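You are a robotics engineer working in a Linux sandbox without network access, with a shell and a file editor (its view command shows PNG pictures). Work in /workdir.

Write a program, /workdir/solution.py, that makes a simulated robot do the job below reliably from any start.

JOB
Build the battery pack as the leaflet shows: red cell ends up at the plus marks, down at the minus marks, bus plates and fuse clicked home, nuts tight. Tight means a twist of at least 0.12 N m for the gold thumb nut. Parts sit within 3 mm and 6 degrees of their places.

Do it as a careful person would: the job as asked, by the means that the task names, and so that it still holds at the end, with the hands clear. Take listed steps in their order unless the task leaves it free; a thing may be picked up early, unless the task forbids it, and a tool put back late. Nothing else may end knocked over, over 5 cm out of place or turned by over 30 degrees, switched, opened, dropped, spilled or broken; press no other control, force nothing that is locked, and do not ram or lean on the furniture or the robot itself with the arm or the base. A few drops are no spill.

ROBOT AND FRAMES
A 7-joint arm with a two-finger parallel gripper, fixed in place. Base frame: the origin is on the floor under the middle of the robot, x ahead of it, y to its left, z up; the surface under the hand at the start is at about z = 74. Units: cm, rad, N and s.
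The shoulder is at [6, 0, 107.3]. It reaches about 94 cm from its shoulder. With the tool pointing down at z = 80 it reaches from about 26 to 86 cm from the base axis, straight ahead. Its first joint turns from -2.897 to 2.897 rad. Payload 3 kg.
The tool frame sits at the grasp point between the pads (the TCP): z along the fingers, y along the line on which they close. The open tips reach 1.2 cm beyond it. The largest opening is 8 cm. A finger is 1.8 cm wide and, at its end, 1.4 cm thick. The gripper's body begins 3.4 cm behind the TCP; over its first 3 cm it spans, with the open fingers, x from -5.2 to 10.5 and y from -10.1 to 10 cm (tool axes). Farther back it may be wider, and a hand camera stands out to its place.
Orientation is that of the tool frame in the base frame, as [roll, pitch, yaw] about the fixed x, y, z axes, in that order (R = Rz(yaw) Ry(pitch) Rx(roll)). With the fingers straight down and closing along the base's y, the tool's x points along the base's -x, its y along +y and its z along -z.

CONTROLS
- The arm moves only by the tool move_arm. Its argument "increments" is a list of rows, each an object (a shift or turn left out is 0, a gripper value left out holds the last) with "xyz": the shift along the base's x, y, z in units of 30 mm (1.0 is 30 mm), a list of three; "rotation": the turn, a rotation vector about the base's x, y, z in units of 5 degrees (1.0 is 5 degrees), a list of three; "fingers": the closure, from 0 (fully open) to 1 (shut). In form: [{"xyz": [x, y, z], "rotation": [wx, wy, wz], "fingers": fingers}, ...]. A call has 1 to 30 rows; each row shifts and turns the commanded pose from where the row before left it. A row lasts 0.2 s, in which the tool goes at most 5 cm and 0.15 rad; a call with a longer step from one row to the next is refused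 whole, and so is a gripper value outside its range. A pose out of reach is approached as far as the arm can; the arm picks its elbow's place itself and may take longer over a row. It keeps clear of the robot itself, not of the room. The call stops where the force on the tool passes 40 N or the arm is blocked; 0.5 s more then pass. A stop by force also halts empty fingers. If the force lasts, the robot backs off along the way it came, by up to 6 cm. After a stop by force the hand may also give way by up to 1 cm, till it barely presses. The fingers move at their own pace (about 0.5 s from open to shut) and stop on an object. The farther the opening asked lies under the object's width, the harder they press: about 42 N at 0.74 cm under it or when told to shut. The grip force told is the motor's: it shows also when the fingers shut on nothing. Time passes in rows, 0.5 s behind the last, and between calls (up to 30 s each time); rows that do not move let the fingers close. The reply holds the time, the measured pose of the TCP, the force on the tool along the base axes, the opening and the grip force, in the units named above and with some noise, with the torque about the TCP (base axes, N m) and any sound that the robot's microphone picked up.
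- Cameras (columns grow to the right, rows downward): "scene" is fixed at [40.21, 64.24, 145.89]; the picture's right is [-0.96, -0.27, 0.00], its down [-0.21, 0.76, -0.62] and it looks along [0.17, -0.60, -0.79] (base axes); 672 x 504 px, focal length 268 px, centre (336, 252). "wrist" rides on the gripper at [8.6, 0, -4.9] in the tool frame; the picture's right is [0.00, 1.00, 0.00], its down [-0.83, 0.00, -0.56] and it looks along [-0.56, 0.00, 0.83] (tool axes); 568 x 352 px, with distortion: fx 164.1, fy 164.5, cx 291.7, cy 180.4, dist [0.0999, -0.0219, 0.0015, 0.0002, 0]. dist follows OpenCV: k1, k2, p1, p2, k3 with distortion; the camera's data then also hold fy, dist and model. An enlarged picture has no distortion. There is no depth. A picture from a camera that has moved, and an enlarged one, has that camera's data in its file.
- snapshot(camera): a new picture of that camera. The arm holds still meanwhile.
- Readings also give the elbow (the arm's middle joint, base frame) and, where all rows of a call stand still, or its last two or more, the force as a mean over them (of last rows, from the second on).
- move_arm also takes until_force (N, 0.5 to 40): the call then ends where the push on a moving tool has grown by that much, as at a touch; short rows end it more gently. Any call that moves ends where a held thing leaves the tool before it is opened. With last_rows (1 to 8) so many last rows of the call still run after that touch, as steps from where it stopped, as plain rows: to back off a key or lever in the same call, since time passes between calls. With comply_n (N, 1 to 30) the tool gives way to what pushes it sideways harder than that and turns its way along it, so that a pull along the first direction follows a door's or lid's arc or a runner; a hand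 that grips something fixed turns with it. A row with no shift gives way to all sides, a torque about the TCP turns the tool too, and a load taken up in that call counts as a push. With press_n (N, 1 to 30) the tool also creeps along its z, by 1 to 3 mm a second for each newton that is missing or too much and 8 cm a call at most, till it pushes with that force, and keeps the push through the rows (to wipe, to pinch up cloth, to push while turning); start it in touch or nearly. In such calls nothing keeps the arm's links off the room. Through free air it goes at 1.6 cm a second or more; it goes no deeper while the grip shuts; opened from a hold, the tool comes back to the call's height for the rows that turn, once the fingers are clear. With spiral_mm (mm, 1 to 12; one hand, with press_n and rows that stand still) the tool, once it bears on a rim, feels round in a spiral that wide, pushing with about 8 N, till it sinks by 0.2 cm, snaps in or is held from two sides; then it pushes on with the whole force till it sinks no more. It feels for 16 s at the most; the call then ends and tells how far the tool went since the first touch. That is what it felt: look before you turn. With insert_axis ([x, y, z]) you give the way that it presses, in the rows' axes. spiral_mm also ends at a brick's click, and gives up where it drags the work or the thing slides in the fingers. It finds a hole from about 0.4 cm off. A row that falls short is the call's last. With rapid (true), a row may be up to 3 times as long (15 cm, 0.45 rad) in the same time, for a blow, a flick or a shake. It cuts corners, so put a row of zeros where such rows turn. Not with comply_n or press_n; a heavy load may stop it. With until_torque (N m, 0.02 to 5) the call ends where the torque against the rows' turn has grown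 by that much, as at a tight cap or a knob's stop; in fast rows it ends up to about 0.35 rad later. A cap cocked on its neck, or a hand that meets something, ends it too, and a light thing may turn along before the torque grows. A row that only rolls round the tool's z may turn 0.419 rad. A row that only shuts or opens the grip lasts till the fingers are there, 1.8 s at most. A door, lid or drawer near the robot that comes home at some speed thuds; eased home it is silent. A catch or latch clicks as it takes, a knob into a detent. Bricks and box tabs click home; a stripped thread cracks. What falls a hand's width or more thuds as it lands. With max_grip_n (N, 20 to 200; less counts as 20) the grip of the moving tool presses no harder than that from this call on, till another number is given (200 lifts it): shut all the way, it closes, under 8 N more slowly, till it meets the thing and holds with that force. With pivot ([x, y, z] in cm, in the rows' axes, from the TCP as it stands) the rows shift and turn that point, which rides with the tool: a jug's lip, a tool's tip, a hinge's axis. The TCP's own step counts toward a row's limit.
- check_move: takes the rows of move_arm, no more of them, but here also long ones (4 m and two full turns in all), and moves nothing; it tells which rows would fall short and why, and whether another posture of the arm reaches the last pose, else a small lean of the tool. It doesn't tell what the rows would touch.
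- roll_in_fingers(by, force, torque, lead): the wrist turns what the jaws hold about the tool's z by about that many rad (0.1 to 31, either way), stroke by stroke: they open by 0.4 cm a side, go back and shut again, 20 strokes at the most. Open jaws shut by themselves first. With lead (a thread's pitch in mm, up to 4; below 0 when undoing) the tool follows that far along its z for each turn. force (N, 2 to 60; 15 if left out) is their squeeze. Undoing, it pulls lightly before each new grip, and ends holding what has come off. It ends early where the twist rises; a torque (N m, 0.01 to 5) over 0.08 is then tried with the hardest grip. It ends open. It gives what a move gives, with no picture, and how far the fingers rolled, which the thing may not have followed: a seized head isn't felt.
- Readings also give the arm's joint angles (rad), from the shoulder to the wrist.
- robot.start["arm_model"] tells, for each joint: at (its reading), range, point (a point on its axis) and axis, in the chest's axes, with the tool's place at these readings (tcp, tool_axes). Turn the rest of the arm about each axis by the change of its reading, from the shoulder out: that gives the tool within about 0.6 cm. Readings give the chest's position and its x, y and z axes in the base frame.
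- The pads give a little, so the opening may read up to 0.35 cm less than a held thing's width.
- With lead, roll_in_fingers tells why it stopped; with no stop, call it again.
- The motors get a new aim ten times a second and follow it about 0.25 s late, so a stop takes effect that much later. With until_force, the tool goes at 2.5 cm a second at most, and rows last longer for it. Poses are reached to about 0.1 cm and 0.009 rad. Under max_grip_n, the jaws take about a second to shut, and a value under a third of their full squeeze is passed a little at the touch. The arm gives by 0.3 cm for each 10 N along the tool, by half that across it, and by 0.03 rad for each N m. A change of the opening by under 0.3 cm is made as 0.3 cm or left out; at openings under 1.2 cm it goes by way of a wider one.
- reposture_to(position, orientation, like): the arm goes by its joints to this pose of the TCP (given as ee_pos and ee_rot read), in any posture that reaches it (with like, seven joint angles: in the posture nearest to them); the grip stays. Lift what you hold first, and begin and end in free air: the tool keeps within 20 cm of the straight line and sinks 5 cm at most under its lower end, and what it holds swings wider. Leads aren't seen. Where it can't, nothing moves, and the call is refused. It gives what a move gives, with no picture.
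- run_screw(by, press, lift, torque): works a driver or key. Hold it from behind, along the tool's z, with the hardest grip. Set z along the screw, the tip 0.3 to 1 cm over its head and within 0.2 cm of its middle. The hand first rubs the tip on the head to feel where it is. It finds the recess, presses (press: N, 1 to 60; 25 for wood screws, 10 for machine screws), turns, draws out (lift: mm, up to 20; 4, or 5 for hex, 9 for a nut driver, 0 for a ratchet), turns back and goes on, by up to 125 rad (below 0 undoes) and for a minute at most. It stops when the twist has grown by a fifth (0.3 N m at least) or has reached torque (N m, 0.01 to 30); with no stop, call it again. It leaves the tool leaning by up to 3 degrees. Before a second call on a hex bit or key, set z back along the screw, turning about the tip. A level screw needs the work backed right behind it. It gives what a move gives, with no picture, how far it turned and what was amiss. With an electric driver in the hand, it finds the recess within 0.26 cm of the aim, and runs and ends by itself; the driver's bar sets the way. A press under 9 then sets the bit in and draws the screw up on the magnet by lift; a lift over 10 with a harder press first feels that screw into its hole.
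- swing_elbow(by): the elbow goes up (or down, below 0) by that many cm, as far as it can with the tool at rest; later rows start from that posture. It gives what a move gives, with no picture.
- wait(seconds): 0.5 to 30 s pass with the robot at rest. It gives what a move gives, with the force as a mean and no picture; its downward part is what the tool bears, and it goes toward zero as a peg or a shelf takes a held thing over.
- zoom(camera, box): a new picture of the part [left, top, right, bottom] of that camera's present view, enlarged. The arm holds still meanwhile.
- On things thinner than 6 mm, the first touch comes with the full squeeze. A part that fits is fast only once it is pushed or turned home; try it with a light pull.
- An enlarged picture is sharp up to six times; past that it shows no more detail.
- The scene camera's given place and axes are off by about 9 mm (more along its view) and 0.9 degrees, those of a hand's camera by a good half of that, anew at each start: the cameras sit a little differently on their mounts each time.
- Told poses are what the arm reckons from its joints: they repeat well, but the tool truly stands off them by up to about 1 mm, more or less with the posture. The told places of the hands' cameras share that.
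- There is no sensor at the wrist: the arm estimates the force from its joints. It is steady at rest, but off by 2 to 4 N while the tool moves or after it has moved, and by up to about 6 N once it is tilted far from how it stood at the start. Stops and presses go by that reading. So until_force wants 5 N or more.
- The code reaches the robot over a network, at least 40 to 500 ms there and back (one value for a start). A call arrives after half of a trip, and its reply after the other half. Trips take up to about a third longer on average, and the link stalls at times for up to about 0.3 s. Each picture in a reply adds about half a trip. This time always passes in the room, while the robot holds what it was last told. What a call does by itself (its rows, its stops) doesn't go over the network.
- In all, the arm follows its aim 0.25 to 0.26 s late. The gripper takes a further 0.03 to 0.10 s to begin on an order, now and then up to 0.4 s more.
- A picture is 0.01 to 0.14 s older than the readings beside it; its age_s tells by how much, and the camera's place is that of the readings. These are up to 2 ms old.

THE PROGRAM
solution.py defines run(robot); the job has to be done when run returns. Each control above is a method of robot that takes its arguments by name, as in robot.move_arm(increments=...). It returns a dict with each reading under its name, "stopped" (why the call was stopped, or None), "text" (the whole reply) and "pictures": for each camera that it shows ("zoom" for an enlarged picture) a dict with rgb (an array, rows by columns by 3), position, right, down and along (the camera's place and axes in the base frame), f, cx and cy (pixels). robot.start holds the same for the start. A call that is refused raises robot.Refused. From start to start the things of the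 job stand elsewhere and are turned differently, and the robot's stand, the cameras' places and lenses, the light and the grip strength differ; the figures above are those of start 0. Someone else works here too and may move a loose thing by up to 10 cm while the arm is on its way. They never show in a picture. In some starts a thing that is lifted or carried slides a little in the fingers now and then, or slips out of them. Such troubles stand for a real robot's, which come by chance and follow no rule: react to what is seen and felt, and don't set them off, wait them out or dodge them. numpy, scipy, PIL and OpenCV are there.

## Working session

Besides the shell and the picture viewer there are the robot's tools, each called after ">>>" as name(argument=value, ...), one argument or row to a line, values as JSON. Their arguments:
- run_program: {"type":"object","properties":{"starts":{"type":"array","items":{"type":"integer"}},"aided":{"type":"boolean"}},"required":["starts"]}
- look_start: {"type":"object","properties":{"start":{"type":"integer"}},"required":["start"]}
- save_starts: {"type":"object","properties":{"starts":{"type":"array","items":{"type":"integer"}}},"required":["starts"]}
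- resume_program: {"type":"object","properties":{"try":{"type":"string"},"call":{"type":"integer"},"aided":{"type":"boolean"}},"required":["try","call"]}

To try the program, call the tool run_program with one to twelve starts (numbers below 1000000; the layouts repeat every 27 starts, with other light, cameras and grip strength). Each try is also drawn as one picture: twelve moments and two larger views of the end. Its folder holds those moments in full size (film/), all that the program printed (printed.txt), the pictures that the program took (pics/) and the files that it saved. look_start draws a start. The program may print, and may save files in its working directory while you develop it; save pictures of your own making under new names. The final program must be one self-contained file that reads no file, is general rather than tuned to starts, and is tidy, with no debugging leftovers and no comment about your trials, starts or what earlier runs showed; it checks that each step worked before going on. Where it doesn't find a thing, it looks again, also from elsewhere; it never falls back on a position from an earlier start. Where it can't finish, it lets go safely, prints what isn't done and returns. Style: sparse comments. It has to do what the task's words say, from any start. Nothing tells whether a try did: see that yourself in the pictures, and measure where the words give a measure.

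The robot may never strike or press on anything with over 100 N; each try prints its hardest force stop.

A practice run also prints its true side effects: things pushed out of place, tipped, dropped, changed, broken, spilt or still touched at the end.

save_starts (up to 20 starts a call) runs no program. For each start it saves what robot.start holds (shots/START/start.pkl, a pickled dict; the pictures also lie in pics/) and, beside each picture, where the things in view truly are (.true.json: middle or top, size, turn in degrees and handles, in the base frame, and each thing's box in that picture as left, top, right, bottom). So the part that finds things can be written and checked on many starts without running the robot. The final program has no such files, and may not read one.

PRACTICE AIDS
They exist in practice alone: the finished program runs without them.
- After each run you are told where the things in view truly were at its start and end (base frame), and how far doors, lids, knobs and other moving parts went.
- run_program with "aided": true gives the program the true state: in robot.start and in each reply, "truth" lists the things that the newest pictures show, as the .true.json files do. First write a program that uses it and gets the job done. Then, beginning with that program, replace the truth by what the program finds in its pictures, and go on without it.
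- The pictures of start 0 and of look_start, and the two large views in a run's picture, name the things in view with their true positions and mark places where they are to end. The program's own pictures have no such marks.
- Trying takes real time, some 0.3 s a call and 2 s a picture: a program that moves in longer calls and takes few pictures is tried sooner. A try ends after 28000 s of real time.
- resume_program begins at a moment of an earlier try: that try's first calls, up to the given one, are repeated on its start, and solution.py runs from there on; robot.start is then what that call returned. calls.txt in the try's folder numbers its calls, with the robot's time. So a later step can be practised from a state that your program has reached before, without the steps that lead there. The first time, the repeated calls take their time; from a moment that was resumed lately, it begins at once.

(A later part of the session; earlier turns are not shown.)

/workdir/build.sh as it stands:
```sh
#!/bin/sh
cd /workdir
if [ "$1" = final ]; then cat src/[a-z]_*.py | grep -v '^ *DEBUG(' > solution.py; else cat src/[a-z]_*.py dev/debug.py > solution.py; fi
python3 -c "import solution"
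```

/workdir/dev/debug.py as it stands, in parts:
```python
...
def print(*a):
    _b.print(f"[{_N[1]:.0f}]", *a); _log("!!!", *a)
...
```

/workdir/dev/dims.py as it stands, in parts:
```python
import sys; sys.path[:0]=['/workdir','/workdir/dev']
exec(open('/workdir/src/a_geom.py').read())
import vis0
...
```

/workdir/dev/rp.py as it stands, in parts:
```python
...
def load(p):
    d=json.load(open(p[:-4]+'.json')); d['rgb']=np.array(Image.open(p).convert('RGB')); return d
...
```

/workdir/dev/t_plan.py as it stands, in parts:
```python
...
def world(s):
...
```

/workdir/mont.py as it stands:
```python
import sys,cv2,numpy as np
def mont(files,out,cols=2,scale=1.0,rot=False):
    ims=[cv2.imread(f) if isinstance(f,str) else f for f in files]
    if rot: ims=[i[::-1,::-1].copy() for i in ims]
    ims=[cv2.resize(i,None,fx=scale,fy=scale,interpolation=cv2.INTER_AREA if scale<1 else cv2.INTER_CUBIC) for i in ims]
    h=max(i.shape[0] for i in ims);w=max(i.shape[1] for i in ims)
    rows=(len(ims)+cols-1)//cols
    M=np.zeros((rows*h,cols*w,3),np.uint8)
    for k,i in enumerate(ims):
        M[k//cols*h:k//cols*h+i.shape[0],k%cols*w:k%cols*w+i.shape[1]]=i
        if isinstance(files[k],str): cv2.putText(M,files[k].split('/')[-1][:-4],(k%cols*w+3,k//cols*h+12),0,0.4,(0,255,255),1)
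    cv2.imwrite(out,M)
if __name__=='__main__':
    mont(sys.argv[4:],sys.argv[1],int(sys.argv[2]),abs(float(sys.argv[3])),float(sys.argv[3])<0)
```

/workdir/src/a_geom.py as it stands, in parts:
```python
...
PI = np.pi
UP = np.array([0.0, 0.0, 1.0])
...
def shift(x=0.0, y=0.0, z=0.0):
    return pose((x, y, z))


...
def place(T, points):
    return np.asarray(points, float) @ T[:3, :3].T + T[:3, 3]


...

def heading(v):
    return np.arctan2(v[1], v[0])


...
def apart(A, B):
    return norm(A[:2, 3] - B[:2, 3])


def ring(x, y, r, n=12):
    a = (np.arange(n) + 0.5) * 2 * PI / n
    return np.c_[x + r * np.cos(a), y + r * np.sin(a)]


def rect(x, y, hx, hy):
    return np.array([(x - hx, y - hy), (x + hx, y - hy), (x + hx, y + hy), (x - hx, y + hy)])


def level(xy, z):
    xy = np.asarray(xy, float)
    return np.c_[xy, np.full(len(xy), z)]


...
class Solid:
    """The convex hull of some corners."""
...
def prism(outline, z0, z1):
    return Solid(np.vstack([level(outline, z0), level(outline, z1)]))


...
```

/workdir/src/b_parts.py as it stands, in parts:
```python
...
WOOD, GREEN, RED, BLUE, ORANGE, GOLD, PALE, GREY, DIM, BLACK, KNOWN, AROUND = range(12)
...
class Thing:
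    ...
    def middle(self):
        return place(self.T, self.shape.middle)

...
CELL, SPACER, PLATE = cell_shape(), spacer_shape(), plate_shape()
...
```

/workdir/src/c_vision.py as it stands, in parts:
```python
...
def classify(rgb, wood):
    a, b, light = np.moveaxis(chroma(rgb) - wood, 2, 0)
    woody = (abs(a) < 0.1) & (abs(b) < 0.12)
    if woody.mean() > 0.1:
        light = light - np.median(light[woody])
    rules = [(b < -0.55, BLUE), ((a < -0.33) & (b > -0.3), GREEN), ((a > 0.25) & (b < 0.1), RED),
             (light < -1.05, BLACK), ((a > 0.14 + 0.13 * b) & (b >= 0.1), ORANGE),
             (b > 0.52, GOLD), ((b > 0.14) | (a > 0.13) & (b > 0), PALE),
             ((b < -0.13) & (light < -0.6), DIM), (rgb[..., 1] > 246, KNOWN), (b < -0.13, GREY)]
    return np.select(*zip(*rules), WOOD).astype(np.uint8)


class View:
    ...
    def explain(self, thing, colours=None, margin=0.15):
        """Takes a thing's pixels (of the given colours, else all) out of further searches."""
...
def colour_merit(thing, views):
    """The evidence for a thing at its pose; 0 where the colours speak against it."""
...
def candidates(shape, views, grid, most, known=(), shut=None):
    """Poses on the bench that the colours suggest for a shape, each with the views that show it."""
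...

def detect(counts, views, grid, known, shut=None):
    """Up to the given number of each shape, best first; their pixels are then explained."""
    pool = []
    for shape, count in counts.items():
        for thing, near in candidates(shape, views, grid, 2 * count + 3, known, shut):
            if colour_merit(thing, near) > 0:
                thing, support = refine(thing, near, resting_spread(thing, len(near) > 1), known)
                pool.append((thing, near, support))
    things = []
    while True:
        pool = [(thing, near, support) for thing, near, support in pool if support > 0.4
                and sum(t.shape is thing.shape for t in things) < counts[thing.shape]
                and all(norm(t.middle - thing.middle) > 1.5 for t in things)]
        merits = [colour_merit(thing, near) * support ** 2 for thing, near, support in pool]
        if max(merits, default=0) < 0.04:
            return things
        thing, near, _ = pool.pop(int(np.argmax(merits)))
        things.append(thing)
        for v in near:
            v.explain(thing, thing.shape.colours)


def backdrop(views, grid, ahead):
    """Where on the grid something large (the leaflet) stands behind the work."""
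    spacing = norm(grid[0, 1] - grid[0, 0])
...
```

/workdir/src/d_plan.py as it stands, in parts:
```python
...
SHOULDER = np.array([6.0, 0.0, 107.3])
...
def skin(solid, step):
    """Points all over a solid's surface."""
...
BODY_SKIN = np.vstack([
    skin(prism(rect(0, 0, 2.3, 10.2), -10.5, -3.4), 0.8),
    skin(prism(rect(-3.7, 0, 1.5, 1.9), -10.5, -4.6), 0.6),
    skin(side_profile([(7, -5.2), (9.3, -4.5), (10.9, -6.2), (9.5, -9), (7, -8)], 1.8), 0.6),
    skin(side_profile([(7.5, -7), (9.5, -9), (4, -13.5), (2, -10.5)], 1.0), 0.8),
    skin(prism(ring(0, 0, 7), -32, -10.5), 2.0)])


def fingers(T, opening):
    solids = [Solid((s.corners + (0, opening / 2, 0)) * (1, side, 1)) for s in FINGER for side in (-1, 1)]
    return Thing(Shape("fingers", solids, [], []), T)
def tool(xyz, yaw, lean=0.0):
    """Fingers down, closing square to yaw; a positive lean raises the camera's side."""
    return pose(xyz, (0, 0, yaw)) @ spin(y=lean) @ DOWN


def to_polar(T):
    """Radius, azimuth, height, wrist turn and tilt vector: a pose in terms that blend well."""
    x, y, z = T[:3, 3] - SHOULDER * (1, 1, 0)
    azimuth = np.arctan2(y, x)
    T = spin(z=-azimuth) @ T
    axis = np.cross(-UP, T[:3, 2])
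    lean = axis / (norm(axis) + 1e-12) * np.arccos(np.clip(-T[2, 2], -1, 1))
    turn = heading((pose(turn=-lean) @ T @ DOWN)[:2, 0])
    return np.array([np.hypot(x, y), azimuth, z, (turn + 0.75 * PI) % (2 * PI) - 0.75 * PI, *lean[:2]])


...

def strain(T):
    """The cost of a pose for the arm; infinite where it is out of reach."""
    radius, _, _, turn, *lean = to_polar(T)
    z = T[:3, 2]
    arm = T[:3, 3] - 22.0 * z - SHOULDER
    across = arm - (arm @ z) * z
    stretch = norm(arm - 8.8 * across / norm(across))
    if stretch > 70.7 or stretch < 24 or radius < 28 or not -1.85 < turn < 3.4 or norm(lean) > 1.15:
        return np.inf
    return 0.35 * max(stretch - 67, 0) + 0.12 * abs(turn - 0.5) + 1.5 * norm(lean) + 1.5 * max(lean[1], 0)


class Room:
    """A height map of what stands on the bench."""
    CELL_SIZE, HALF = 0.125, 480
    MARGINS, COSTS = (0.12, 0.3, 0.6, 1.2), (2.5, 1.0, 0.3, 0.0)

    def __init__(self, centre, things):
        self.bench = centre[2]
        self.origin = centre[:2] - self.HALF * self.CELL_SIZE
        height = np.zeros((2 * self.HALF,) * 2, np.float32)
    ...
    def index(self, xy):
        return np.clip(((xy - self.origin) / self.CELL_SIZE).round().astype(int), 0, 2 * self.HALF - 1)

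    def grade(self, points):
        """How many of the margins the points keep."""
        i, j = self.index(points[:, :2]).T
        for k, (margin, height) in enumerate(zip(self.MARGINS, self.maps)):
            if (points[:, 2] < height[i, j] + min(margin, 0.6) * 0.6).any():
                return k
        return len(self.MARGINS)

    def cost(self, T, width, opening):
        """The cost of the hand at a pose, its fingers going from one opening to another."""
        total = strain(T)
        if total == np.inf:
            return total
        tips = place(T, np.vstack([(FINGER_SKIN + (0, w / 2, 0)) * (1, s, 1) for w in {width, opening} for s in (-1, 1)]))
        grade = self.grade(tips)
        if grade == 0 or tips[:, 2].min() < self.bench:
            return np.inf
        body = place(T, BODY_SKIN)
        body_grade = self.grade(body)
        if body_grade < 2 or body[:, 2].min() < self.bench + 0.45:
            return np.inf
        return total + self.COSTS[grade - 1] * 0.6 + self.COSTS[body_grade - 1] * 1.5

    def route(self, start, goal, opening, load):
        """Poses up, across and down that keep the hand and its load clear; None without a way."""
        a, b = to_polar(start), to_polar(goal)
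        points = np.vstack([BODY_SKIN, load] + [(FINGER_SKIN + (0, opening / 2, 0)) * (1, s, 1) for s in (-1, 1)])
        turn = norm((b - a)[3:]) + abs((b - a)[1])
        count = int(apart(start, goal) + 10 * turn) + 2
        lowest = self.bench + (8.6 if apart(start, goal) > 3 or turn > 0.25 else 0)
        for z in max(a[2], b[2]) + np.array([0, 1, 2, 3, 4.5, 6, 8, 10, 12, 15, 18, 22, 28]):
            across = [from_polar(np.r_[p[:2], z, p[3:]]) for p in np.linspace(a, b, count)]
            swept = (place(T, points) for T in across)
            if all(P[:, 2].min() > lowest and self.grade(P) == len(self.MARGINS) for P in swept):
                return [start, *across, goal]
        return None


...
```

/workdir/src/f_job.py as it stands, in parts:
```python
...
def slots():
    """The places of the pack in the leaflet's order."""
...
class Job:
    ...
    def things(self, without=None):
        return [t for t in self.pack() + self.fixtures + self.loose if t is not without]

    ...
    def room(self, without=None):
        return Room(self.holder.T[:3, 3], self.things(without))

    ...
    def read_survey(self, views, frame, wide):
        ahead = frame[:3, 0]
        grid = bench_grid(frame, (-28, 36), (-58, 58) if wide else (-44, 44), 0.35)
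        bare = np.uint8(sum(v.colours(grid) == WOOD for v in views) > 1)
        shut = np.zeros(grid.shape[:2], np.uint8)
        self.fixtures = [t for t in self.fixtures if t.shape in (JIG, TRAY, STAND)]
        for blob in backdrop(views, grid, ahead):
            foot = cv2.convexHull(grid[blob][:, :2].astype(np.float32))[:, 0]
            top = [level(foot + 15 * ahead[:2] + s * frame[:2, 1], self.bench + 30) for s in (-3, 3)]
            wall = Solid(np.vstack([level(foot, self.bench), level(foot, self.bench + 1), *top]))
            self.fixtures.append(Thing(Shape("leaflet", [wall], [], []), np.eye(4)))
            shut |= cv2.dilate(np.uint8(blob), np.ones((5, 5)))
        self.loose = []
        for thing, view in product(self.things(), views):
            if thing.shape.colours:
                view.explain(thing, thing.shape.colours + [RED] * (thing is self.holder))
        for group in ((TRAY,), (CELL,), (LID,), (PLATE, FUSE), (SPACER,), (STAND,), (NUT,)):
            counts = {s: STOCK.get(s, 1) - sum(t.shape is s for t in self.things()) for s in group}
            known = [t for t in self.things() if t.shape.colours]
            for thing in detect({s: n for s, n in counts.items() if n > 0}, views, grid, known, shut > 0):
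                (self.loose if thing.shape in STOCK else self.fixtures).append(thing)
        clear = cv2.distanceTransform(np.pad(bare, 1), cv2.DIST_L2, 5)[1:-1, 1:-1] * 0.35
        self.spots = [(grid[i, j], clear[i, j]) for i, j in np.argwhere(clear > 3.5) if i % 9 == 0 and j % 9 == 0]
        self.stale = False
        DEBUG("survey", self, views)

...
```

View /tmp/m.png

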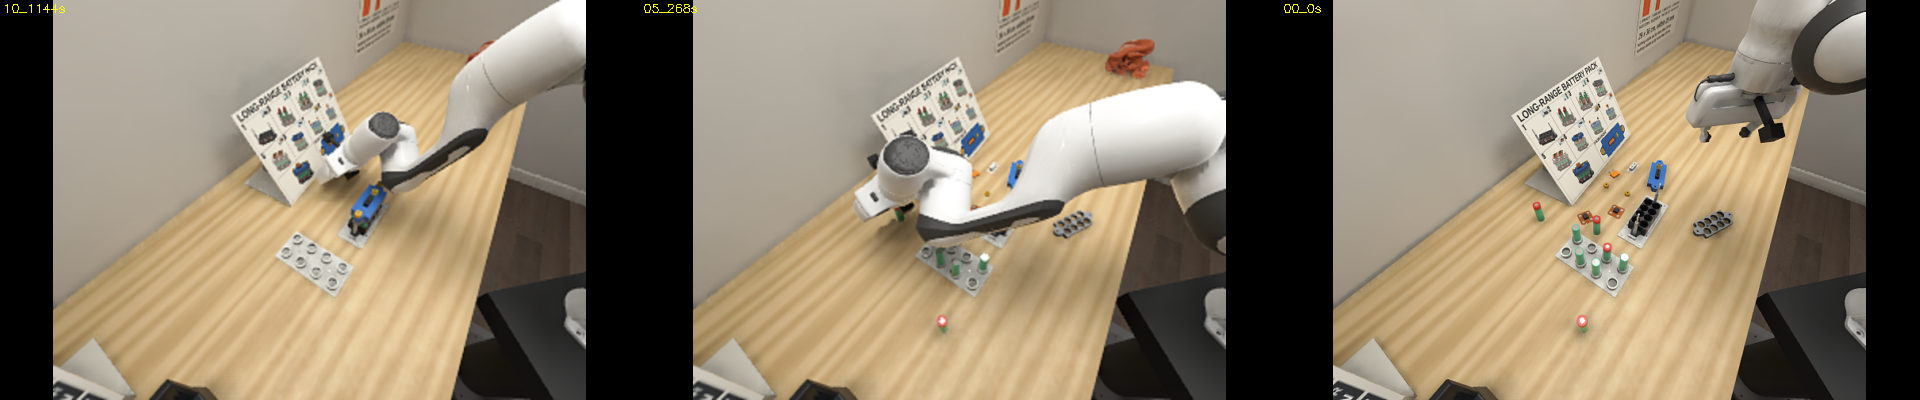

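```bash
cd /workdir && python3 - <<'E'
import pickle,glob,numpy as np
for s in (0,1,3,5,8,9,13):
    d=pickle.load(open(f'/workdir/shots/{s}/start.pkl','rb')); m=d['arm_model']
    z=np.array(m['tool_axes'][2]); w=np.array(m['point'][5])-m['tcp']
    print(s,d['chest position'],d['chest axes'][0],m['point'][0],round(w@z,2),round(np.linalg.norm(w-(w@z)*z),2))
E
grep -B8 -A3 "met something" runs/016_start5/log.txt | cut -c1-200; sed -n '/d015/,/d018/p' runs/016_start5/log.txt | cut -c1-200; grep -B8 -A3 "turned too far" runs/016_start9/log.txt | cut -c1-200; cat dev/t_plan.py
```

```text
0 [0.01, 0.01, 107.3] [1.0, 0.0, 0.0] [6.0, 0.0, 0.0] -20.7 8.8
1 [-0.0, 0.01, 107.31] [1.0, 0.0004, 0.0] [6.0, 0.0, 0.0] -20.7 8.81
3 [-0.01, -0.0, 107.29] [1.0, 0.0, 0.0] [6.0, 0.0, 0.0] -20.7 8.8
5 [0.02, 0.01, 107.29] [1.0, 0.0, 0.0] [6.0, 0.0, 0.0] -20.7 8.8
8 [-0.01, 0.0, 107.3] [1.0, 0.0, 0.0] [6.0, 0.0, 0.0] -20.7 8.8
9 [0.0, -0.01, 107.29] [1.0, 0.0, 0.0] [6.0, 0.0, 0.0] -20.7 8.8
13 [-0.0, 0.01, 107.3] [1.0, 0.0, 0.0] [6.0, 0.0, 0.0] -20.7 8.8
[169] in 0.02
[176] pack d [-0.02, -0.03, 0.0] 0.21 sup 0.91
[176] part d011 [-0.01, 0.0, -0.0] sup 0.84 tilt 0.3 True
[176] slot 2 red-up cell at (1.25, 1.25) [0.5, 0.2, 0.4, 2.2, -0.1, 0.7, 0.2] t 176.1
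[182] relook d012 cell [47.68, 74.59, 77.53] yaw 0.0 tilt 0.0 d [0.0, 0.03, 0.0] sup 0.98 col 0.89
[182] plan cost 1.5/2.6 w 2.08 open 3.4 [47.7, 74.6, 80.0] turn 179 lean 30 -> [43.4, 44.5, 80.9] turn 130 lean 30
[191] near d013 cell [47.65, 74.48, 77.53] yaw 0.0 tilt 0.0 d [-0.03, -0.11, 0.0] sup 0.69 col 1.00
   [193] z 82.36 w 3.4 F [0.8, 0.5, -1.3] ['touch']
!!! red-up cell at (1.25, 1.25): the fingers met something above the cell
[238] survey d014 holder [41.64, 44.53, 74.03] yaw -44.7 tilt 0.0 mount [0.0, 0.29, 0.23] ['jig', 'tray', 'fuse stand', 'leaflet'] ['cell[38.3, 64.7, 77.9]t180', 'cell[28.1, 54.5, 77.9]t180', 'cell[47
   [ reposture [1.213, -0.302, 0.037, 2.372, 0.016, 1.068, -0.01] lowest elbow 110.4
[260] relook d015 cell [47.66, 74.53, 77.53] yaw 2.7 tilt 0.0 d [-0.03, -0.03, 0.0] sup 0.94 col 1.12
[260] relook d015 cell [47.66, 74.53, 77.53] yaw 2.7 tilt 0.0 d [-0.03, -0.03, 0.0] sup 0.94 col 1.12
[260] plan cost 1.8/2.9 w 2.08 open 3.4 [47.7, 74.5, 80.0] turn 149 lean 30 -> [43.4, 44.5, 80.9] turn 128 lean 30
[268] near d016 cell [47.61, 74.43, 77.53] yaw 2.7 tilt 0.0 d [-0.04, -0.1, 0.0] sup 0.69 col 1.00
[274] held d017 d [0.1, 0.03, -0.1] [-0.4, 0.9, -0.2] sup 0.85
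[279] held d018 d [-0.03, 0.05, 0.05] [-0.0, -0.1, -0.0] sup 0.74
[111] held d004 d [0.0, -0.02, -0.05] [0.0, 0.3, 0.4] sup 0.80
[118] held d005 d [0.0, 0.02, -0.03] [-0.0, 0.3, -0.5] sup 0.94
   [126] z 75.82 w 2.02 F [-0.6, -0.4, 1.6] ['touch']
[135] relook d006 cell [14.89, 45.35, 75.09] yaw -135.3 tilt 90.0 d [0.06, 0.02, 0.0] sup 0.97 col 1.09
[135] plan cost 0.9/3.1 w 2.08 open 3.4 [14.9, 45.3, 75.7] turn -34 lean -29 -> [14.2, 45.2, 77.6] turn 115 lean 61
[142] near d007 cell [14.89, 45.42, 75.09] yaw -135.2 tilt 90.0 d [-0.0, 0.07, 0.0] sup 0.61 col 1.00
[147] held d008 d [-0.08, 0.17, -0.13] [-1.0, -0.9, -1.9] sup 0.80
[157] held d009 d [-0.09, 0.16, 0.1] [-1.6, -5.3, -2.8] sup 0.67
!!! the cell has turned too far in the fingers
   [167] z 77.88 w 2.02 F [0.0, -2.2, 2.6] ['touch']
   [ reposture [1.375, -0.297, 0.012, 2.368, 0.003, 1.073, 0.002] lowest elbow 123.11
[214] survey d010 holder [34.73, 51.6, 74.05] yaw -45.3 tilt 0.0 mount [0.04, 0.08, -0.46] ['jig', 'tray', 'fuse stand', 'leaflet'] ['cell[19.7, 55.2, 77.6]t0', 'cell[21.1, 61.7, 78.0]t180', 'cell[31.
from t_det import *
import solution as S
H={0:(56,12,0),1:(56,7,0),2:(56,2,0),3:(38.2,48.1,45),4:(38.2,55.2,45),5:(41.7,44.5,45),6:(45.3,55.2,45),7:(56,12,0),8:(71,7,0),9:(34.7,51.6,45),10:(45.3,48.1,45),11:(56,17,0),12:(34.6,51.6,45),13:(45.3,48.1,45)}
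class R: pass
def world(s):
    r=R(); r.start=pickle.load(open(f'/workdir/shots/{s}/start.pkl','rb')); j=Job(r)
    x,y,a=H[s]; T=pose((x,y,74),(0,0,np.radians(a-90))); j.holder=Thing(HOLDER,T)
    j.fixtures=[Thing(JIG,T),Thing(TRAY,T@pose((-19.1,4.7,0),(0,0,PI/2))),Thing(STAND,T@shift(17.5,13.7))]
    foot=rect(5,28,25,7); j.fixtures.append(Thing(Shape('leaflet',[Solid(np.vstack([level(foot,0),level(foot+(0,15),30)]))],[],[]),T))
    for t in truth(s):
        n=t['name']; c=np.array(t['centre']); yaw=np.radians(t['yaw'])
        sh=[v for k,v in {'lithium':CELL,'spacer':SPACER,'plate':PLATE,'lid':LID,'nut':NUT,'fuse':FUSE}.items() if k in n]
        if not sh: continue
        sh=sh[0]
        if sh is CELL:
            P=pose(c,(0,PI*(t['tilt']>150),0)) if abs(t['tilt']-90)>30 else pose(c,(0,0,np.radians(a-90)))@spin(y=PI/2)
        else: P=pose((c[0],c[1],74),(0,0,yaw))@sh.rests[0]
        j.loose.append(Thing(sh,P))
    j.spots=[(place(T,(v,u,0)),min(8,u+23)) for v in range(-30,31,3) for u in range(-18,15,3)]
    return j
if __name__=='__main__':
  for s in map(int,sys.argv[1:]):
    j=world(s); t0=time.time(); out=[]
    for th,w in list(j.awkward()):
        room=j.room(th); G=grasps(th,room); o=f'AWK {th.shape.name}{place(inv(j.holder.T),th.middle)[:2].round()} g{len(G)}'
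        for rest in sorted(th.shape.rests,key=lambda r:abs(r[2,2]-w[2,2]))[:2]:
            P=plans(G,j.resting_places(th,rest),room)
            if P: o+=f' rest{rest[2,2]:.0f} {P[0][1].cost:.1f}/{P[0][0]:.1f}'; th.T=P[0][3]; break
        out.append(o)
    for slot in j.slots:
        seat=j.seat(slot); parts=sorted((t for t in j.loose if t.shape is slot.shape and (faces(t,seat) or t.shape is not CELL)),key=lambda t:apart(t.T,seat)); o=slot.name[:5]+' -'
        for th in parts:
            room=j.room(th); G=grasps(th,room); P=plans(G,j.goals(slot),room)
            if P:
                c,g,T,goal=P[0]; o=f"{slot.name[:4]} {g.cost:.1f}/{c:.1f}"+(f" L{np.degrees(np.arcsin(g.T[2,0])):.0f}" if abs(g.T[2,0])>.05 else '')+('*' if goal[2,3]>seat[2,3]+.1 else '')+(f' w{g.width}' if g.width>5.4 else ''); j.loose.remove(th); break
            o+=f' NOPLAN g{len(G)}'
        slot.done=True; out.append(o.replace('red- ',''))
    print(s,round(time.time()-t0),' | '.join(out))
```

```bash
cd /workdir && python3 mont.py /tmp/m.png 3 1 runs/016_start9/d007* runs/016_start9/d008* runs/016_start9/d009* runs/016_start0/d055* runs/016_start0/d111* runs/016_start0/d106*
```

```text
(no output)
```

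View /tmp/m.png

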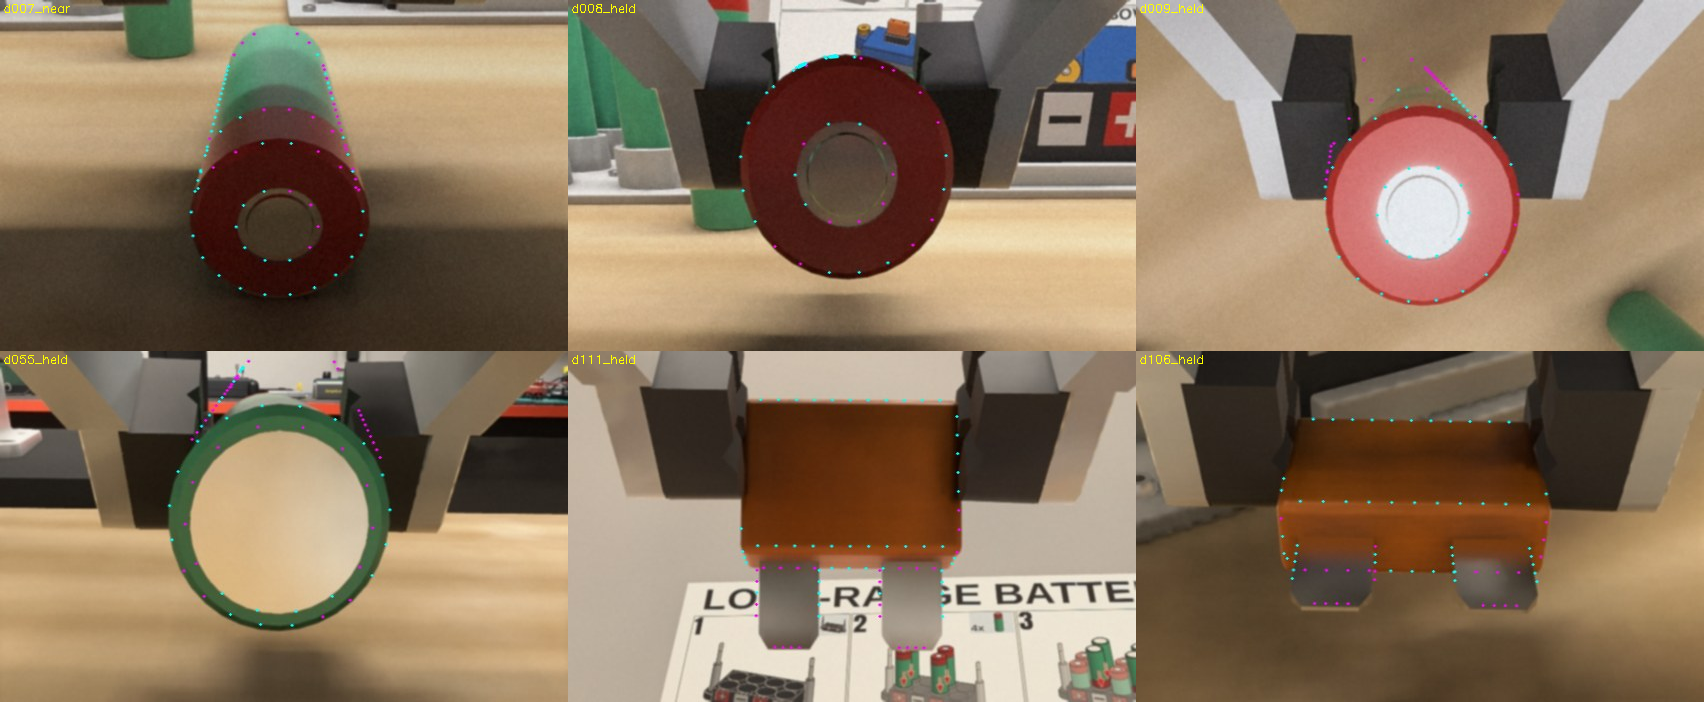

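```bash
cd /workdir && cp -r src /tmp/src_016 && python3 - <<'E'
import re
def sub(f,a,b,n=1):
    s=open('src/'+f).read(); assert s.count(a)>=1,(f,a); 
    if n==1: assert s.count(a)==1,(f,a,s.count(a))
    open('src/'+f,'w').write(s.replace(a,b))
sub('a_geom.py','''def heading(v):''','''def unit(v):
    return v / (norm(v) + 1e-12)


def heading(v):''')
sub('c_vision.py','((a < -0.33) & (b > -0.3), GREEN), ((a > 0.25) & (b < 0.1), RED),\n             (light < -1.05, BLACK), ((a > 0.14',
 '((a < -0.33) & (b > -0.3), GREEN), ((a > 0.25) & (b < 0.1), RED),\n             (light < -1.05, BLACK), ((a < -0.15) & (b > -0.02) & (b < 0.25), GREEN), ((a > 0.14')
sub('c_vision.py','''            return things
        thing, near, _ = pool.pop(int(np.argmax(merits)))
        things.append(thing)
        for v in near:
            v.explain(thing, thing.shape.colours)
''','''            break
        thing, near, _ = pool.pop(int(np.argmax(merits)))
        things.append(thing)
        for v in near:
            v.explain(thing, thing.shape.colours)
    left = {shape: count - sum(t.shape is shape for t in things) for shape, count in counts.items()}
    return things and things + detect(left, views, grid, known + things, shut)
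''')
sub('c_vision.py','''    for shape, count in counts.items():
        for thing, near in candidates(shape, views, grid, 2 * count + 3, known, shut):
            if colour_merit(thing, near) > 0:''','''    for shape, count in counts.items():
        for thing, near in candidates(shape, views, grid, 2 * count + 4, known, shut) if count else ():
            if colour_merit(thing, near) > 0 and all(norm(t.middle - thing.middle) > 1.2 for t in known if t.shape is shape):''')
sub('f_job.py','detect({s: n for s, n in counts.items() if n > 0}, views','detect(counts, views')

s=open('src/d_plan.py').read()
a=s.index('def strain(T):'); b=s.index('class Room:')
s=s[:a]+'''def posture(T):
    """With the elbow up: the wrist's frame, its distance from the shoulder, its bend and its turn."""
    z = T[:3, 2]
    flange = T[:3, 3] - 20.7 * z - SHOULDER
    plain = offset = unit(np.cross(z, (-flange[1], flange[0], 0)))
    for _ in range(3):
        centre = flange - 8.8 * offset
        stretch = norm(centre)
        slope = np.arcsin(centre[2] / stretch) - np.arccos(min((stretch + 476 / stretch) / 78.6, 1)) - 0.21
        forearm = np.r_[unit(centre[:2]) * np.cos(slope), np.sin(slope)]
        offset = unit(forearm - (forearm @ z) * z) * np.sign(forearm @ plain)
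    hinge = np.cross(offset, z)
    W = np.vstack([np.c_[np.cross(hinge, forearm), hinge, forearm, SHOULDER + centre], (0, 0, 0, 1)])
    turn = (np.arctan2(-hinge @ T[:3, 0], -offset @ T[:3, 0]) + 0.75 * PI) % (2 * PI) - 0.75 * PI
    return W, stretch, np.arctan2(forearm @ plain, forearm @ z), turn


def strain(T):
    """The cost of a pose for the arm; infinite where it is out of reach."""
    _, stretch, bend, turn = posture(T)
    lean = np.arccos(np.clip(-T[2, 2], -1, 1))
    if not (24 < stretch < 70.7 and -1.85 < turn < 3.4 and bend > -0.45 and lean < 1.4 and apart(T, shift(*SHOULDER)) > 28):
        return np.inf
    return 0.35 * max(stretch - 67, 0) + 0.12 * abs(turn - 0.5) + 1.5 * lean + 4 * max(0.35 - bend, 0)


def arm_skin(T):
    return np.vstack([place(T, BODY_SKIN), place(posture(T)[0], FOREARM_SKIN)])


'''+s[b:]
s=s.replace('''    skin(prism(ring(0, 0, 7), -32, -10.5), 2.0)])
''','''    skin(prism(ring(0, 0, 7), -32, -10.5), 2.0)])
FOREARM_SKIN = np.vstack([
    skin(Solid([(x, y, z) for x, z in ring(0, 0, 5.8) for y in (-6, 13)]), 1.5),
    skin(Solid(np.vstack([level(rect(0, 9, 5, 4), 0), level(ring(0, 0, 7), -24), level(ring(0, 0, 7), -38)])), 2.0)])
''')
s=s.replace('''        body = place(T, BODY_SKIN)
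''','''        body = arm_skin(T)
''')
s=s.replace('''        points = np.vstack([BODY_SKIN, load] + [''','''        points = np.vstack([load] + [''')
s=s.replace('''swept = (place(T, points) for T in across)''','''swept = (np.vstack([place(T, points), arm_skin(T)]) for T in across)''')
s=s.replace('''    axis = np.cross(-UP, T[:3, 2])
    lean = axis / (norm(axis) + 1e-12) * np.arccos''','''    lean = unit(np.cross(-UP, T[:3, 2])) * np.arccos''')
open('src/d_plan.py','w').write(s)
E
./build.sh; cd dev; cat > t_x.py <<'E'
from t_plan import *
def show(xyz,turn,lean):
    az=heading(np.array(xyz[:2])-SHOULDER[:2]); T=tool(xyz,az+np.radians(turn),np.radians(lean)); W,s,b,t=posture(T)
    P=place(W,FOREARM_SKIN); k=P[:,2].argmin()
    sys.stdout.write(f"{xyz} {turn} {lean}: W {W[:3,3].round(1)} stretch {s:.1f} bend {b:.2f} turn {np.degrees(t):.0f} strain {strain(T):.2f} low {P[k].round(1)}\n"); return T
show((46.52,2.01,106.73),-2,0)
T=show((60.9,48.5,75.6),168,30)
j=world(5)
for s in j.slots[:-1]: s.done=True
j.loose=[]; print(j.room().grade(arm_skin(T)), len(FOREARM_SKIN))
show((40.2,44.4,87),-8,-61); show((54.7,13,87.1),-15,-60); show((33.2,51.5,87.1),-18,-51); show((55.2,17,77.5),101,61); show((55.2,17,77.5),-90,61);show((47.7,74.6,80),179,30); show((55,12,87),0,61); show((55,12,87),180,-45); show((71,7,87),180,-36); show((71,7,87),0,-36); show((71,7,87),180,61)
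E
python3 t_x.py; python3 t_plan.py 0 1 2 3 4 5 6 7 8 9 10 11 12 13
```

```text
(46.52, 2.01, 106.73) -2 0: W [ 37.7   1.6 127.4] stretch 37.6 bend 1.05 turn -2 strain 0.06 low [ 36.5  -4.5 121.8]
(60.9, 48.5, 75.6) 168 30: W [52.4 34.9 91.4] stretch 60.2 bend 0.06 turn 121 strain 2.15 low [43.2 36.3 80.6]
[0] 0 1074
(40.2, 44.4, 87) -8 -61: W [24.2 28.8 89.3] stretch 38.5 bend -1.05 turn 0 strain inf low [27.3 23.5 83.7]
(54.7, 13, 87.1) -15 -60: W [32.4 12.6 89.8] stretch 34.1 bend -1.12 turn -2 strain inf low [33.1 25.4 83.6]
(33.2, 51.5, 87.1) -18 -51: W [16.9 37.3 93.3] stretch 41.3 bend -0.69 turn 8 strain inf low [19.8 32.7 87. ]
(55.2, 17, 77.5) 101 61: W [44.7 27.4 94.4] stretch 49.1 bend 0.96 turn 23 strain 1.61 low [35.3 23.4 84.5]
(55.2, 17, 77.5) -90 61: W [56.2  2.2 94.4] stretch 51.8 bend 1.18 turn -25 strain 1.71 low [53.1  0.7 86.8]
(47.7, 74.6, 80) 179 30: W [38.9 58.9 93.5] stretch 68.9 bend 0.37 turn 178 strain 1.76 low [27.9 65.6 87.5]
(55, 12, 87) 0 61: W [ 68.4  15.3 104.7] stretch 64.3 bend 1.96 turn 0 strain 1.66 low [70.5  9.6 99. ]
(55, 12, 87) 180 -45: W [ 63.2  14.  107.9] stretch 58.9 bend 1.60 turn 180 strain 1.50 low [ 64.8   8.2 102.1]
(71, 7, 87) 180 -36: W [ 76.    7.5 108.9] stretch 70.4 bend 1.82 turn 180 strain 2.46 low [ 76.    1.5 103.2]
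(71, 7, 87) 0 -36: W [51.8  4.9 98.6] stretch 46.9 bend -0.21 turn 0 strain 3.25 low [53.3 -0.9 92.8]
(71, 7, 87) 180 61: W [48.8  4.6 89.3] stretch 46.6 bend -0.86 turn 180 strain inf low [49.1 -1.4 83.5]
[0] 0 13 0.6/0.8 | 0.0/3.7* | 0.2/0.2 | red-u - NOPLAN g0 | 0.0/0.7 | 0.6/4.2* | 0.0/3.7* | 0.6/4.3* | spac 0.5/1.4 L10 | bus  0.6/1.5 L10 | bus  0.7/1.4 | lid 1.6/1.8 w5.8 | nut  0.2/0.8* | nut  0.2/0.8* | fuse - NOPLAN g44
[0] 1 12 0.3/1.2 L10 | 0.0/3.7* | 0.0/0.1 | 0.0/3.3* | 0.0/0.7 | 0.6/4.2* | 0.0/3.7* | 0.6/4.3* | spac 0.7/1.6 L10 | bus  1.1/1.8 | bus  0.5/1.1 | lid 0.0/0.7 | nut  2.1/3.7 L-29* | nut  0.3/0.9* | fuse - NOPLAN g65
[0] 2 12 0.6/0.8 | 0.0/3.6* | 0.2/0.3 | 0.0/3.3* | 0.0/0.7 | 0.6/4.2* | 0.0/3.7* | 0.6/4.3* | spac 0.3/1.0 | bus  0.6/1.3 | bus  0.5/1.2 | lid 2.5/3.0 w5.8 | nut  0.2/0.8* | nut  0.2/0.8* | fuse - NOPLAN g108
[0] 3 11 0.0/3.2* | 0.6/1.3 | 0.0/0.1 | 0.0/2.2 | 0.0/0.7 | 0.6/4.2* | 0.0/3.7* | 0.6/4.3* | spac 1.2/1.9 | bus  0.6/1.3 | bus  0.5/1.1 | lid 0.2/0.9 | nut  0.2/0.8* | nut 2 - | fuse 5.7/9.1 L40*
[0] 4 10 0.0/3.1* | 0.1/3.7* | 0.4/0.8 L-10 | 1.1/4.2 L-29 | 0.0/0.7 | 1.1/5.4 L-20* | 0.0/3.7* | 0.9/4.8 L-10* | spac 0.1/0.8 | bus  1.9/2.8 L-10 | bus  0.9/2.2 L-20 | lid 0.9/1.6 | nut  0.4/1.0* | nut  0.2/0.8* | fuse 6.6/11.7 L47*
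[0] 5 12 0.3/1.2 L10 | 0.6/1.3 | 0.0/0.1 | red-u - NOPLAN g0 | 0.0/0.7 | 0.6/4.2* | 0.0/3.7* | 0.6/4.3* | spac 1.1/1.8 | bus  0.9/1.9 L-10 | bus  0.5/1.2 | lid 0.2/0.9 | nut  0.4/1.0* | nut  0.2/0.8* | fuse 8.3/11.4 L40*
[0] 6 11 AWK nut[-1.  8.] g66 rest1 0.4/2.2 | 0.3/1.2 L10 | 0.1/3.8* | 2.4/3.4 L-29 | 0.0/2.1 | 0.0/0.7 | 1.4/5.9 L-29* | 0.4/3.8 L10 | 1.1/5.4 L-20* | spac 0.1/0.8 | bus  1.2/2.4 L20 | bus  1.9/3.1 L20 | lid 0.7/1.4 | nut  0.2/0.8* | nut  0.2/0.8* | fuse - NOPLAN g10
[0] 7 12 0.6/0.8 | 0.0/3.7* | 0.0/0.0 | 0.0/3.3* | 0.0/0.7 | 0.6/4.2* | 0.0/3.7* | 0.6/4.3* | spac 1.2/2.1 L10 | bus  0.8/1.5 | bus  0.7/1.4 | lid 0.1/0.8 | nut  2.8/3.7 L-10* | nut  0.7/1.3* | fuse - NOPLAN g77
[0] 8 9 AWK cell[-10.   3.] g31 rest0 3.2/4.2 | AWK cell[-10.   6.] g36 rest0 0.4/1.8 | 0.0/1.7 | 2.4/6.4 L30* | red-u - | red-u - | 0.0/0.7 | 1.1/5.4 L-20* | 0.0/3.7* | 0.9/4.8 L-10* | spac 0.2/0.9 | bus  3.4/4.4 L10 | bus  1.4/2.6 L20 | lid 0.1/0.9 | nut  0.4/1.0* | nut  1.0/2.2 L-20* | fuse 7.4/12.6 L47*
[0] 9 11 AWK cell[-10.   3.] g0 | 0.0/3.2* | 0.0/3.7* | 0.5/0.8 L-10 | red-u - | 0.0/0.7 | 0.8/4.4* | 0.0/3.7* | 0.6/4.3* | spac 0.2/0.9 | bus  0.6/1.3 | bus  0.5/1.2 | lid 1.9/2.4 w5.8 | nut  0.2/0.9* | nut  0.2/0.8* | fuse 7.0/9.6 L47*
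[0] 10 10 0.6/0.7 | 0.6/1.3 | 0.0/0.1 | 0.0/2.1 | 0.0/0.7 | 0.9/4.7 L-10* | 0.0/3.7* | 0.6/4.3* | spac 0.4/1.1 | bus  0.7/1.3 | bus  0.4/1.1 | lid 0.1/0.9 | nut  0.9/1.5* | nut  0.4/1.0* | fuse - NOPLAN g26
[0] 11 12 0.5/1.4 L10 | 0.0/3.7* | 0.0/0.0 | 0.0/3.3* | 0.0/0.7 | 0.6/4.2* | 0.0/3.7* | 0.6/4.3* | spac 0.7/1.6 L10 | bus  0.7/1.4 | bus  1.1/2.0 L10 | lid 0.2/0.9 | nut  0.2/0.8* | nut  0.4/1.1* | fuse - NOPLAN g21
[0] 12 11 0.5/1.4 L-10 | 0.0/3.7* | 0.8/1.8 L-20 | 0.2/2.3 | 0.0/0.7 | 0.8/4.4* | 0.0/3.7* | 0.6/4.3* | spac 0.2/0.9 | bus  0.7/1.4 | bus  0.9/1.6 | lid 1.6/1.8 w5.8 | nut  3.8/5.0 L-20* | nut  0.2/0.8* | fuse 5.2/7.8 L47*
[0] 13 10 AWK cell[-22.  -9.] g51 rest0 1.2/2.0 | 0.6/0.7 | 0.6/1.3 | 2.0/3.3 L30 | red-u - | 0.0/0.7 | 0.9/4.7 L-10* | 0.0/3.7* | 0.6/4.3* | spac 0.2/0.9 | bus  1.8/3.0 L20 | bus  1.1/1.8 | lid 0.2/0.9 | nut  1.2/2.0 L-10* | nut  0.4/1.3 L-10* | fuse - NOPLAN g99
```

```bash
cd /workdir/dev; cat > t_x.py <<'E'
from t_plan import *
import pickle
for s in (0,5):
  j=world(s)
  th=max((t for t in j.loose if t.shape is CELL),key=lambda t:norm((t.middle-SHOULDER)[:2]))
  room=j.room(th); print(s,th.middle,place(inv(j.holder.T),th.middle))
  az=heading(th.middle[:2]-SHOULDER[:2])
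  for turn,lean in ((0,0),(0,-10),(0,-29),(90,0),(180,0),(180,30)):
    T=tool((*th.middle[:2],80),az+np.radians(turn),np.radians(lean)); W=posture(T)[0]
    print(turn,lean,strain(T),room.grade(place(T,BODY_SKIN)),room.grade(place(W,FOREARM_SKIN)))
for d in sorted(glob.glob('/workdir/runs/016*')):
  st=pickle.load(open(d+'/state0.pkl','rb'))
  for n,T,c in st['fixtures']:
    if c is not None:
      P=place(inv(st['holder']),c[0]); P=P[P[:,2]<.5]; print(d[-6:],P.min(0).round(1),P.max(0).round(1))
E
python3 t_x.py
```

```text
[0] 0 [82.4 29.6 77.5] [-17.6  26.4   3.5]
[0] 0 0 inf 0 4
[0] 0 -10 1.4356590021036129 0 4
[0] 0 -29 1.1663283758677125 0 4
[0] 90 0 inf 0 4
[0] 180 0 inf 0 4
[0] 180 30 1.561178721439422 0 4
[0] 5 [47.7 74.5 77.5] [-16.97056275  25.45584412   3.5       ]
[0] 0 0 inf 0 4
[0] 0 -10 inf 0 4
[0] 0 -29 1.508973610489495 0 4
[0] 90 0 inf 0 4
[0] 180 0 inf 0 4
[0] 180 30 1.731768646075647 0 4
[0] start0 [10.7 28.3  0. ] [31.4 34.   0. ]
[0] start0 [-11.3  20.6   0. ] [30.4 33.3  0. ]
[0] start5 [14.9 23.1  0. ] [31.4 30.8  0. ]
[0] start5 [-8.5 22.   0. ] [11.4 32.9  0. ]
[0] start8 [-22.8  21.7   0. ] [22.  32.6  0. ]
[0] start9 [-16.2  21.3   0. ] [25.8 32.9  0. ]
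```

```bash
cd /workdir; python3 -c "
from PIL import Image
a=Image.open('shots/0/pics/000_scene.png').crop((60,120,340,330)).resize((1120,840),Image.LANCZOS); a.save('/tmp/m.png')"; cat shots/0/pics/000_scene.json
```

```text
{"position": [40.21, 64.24, 145.89], "right": [-0.9632, -0.269, 0.0], "down": [-0.2113, 0.7567, -0.6187], "along": [0.1664, -0.5959, -0.7857], "f": 267.6, "cx": 336.0, "cy": 252.0, "age_s": 0.033}
```

View /tmp/m.png

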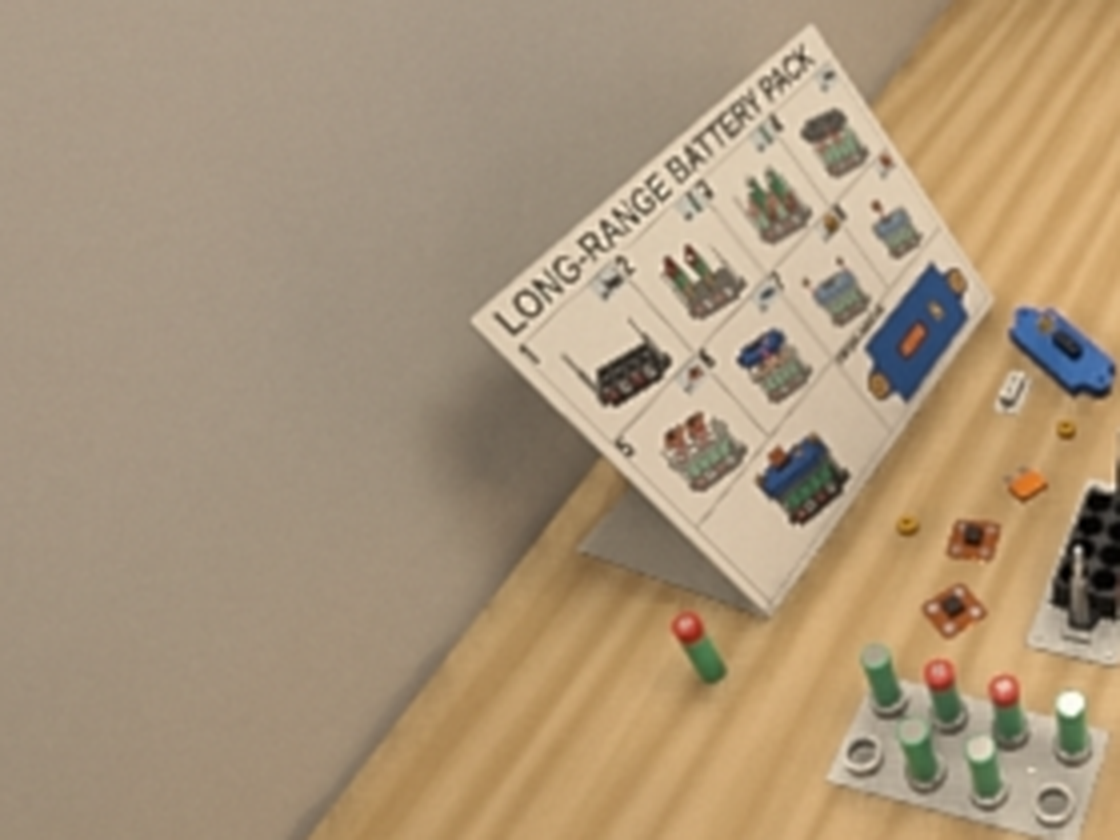

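```bash
cd /workdir; python3 - <<'E'
import json,numpy as np
from scipy.optimize import least_squares
c=json.load(open('shots/0/pics/000_scene.json')); R=np.array([c['right'],c['down'],c['along']]); p=np.array(c['position'])
px=np.array([(768,612),(992,300),(472,320),(810,25)])/4+(60,120)
def f(x):
    a=np.array([x[0],x[1],74.2]); d=np.array([np.sin(x[2]),-np.cos(x[2]),0]); n=np.array([np.cos(x[2]),np.sin(x[2]),0]); up=n*x[4]+np.array([0,0,x[5]])
    P=np.array([a,a+d*x[3],a+up,a+d*x[3]+up]); q=(P-p)@R.T
    return (q[:,:2]/q[:,2:]*c['f']+(336,252)-px).ravel()
r=least_squares(f,[77,23,0,40,10,25]); print(r.x.round(2),r.fun.round(1))
E
```

```text
[79.02 25.41 -0.11 41.38 15.06 25.62] [ 0.1  0.1 -0.1 -0.1 -0.1 -0.1  0.1  0.1]
```

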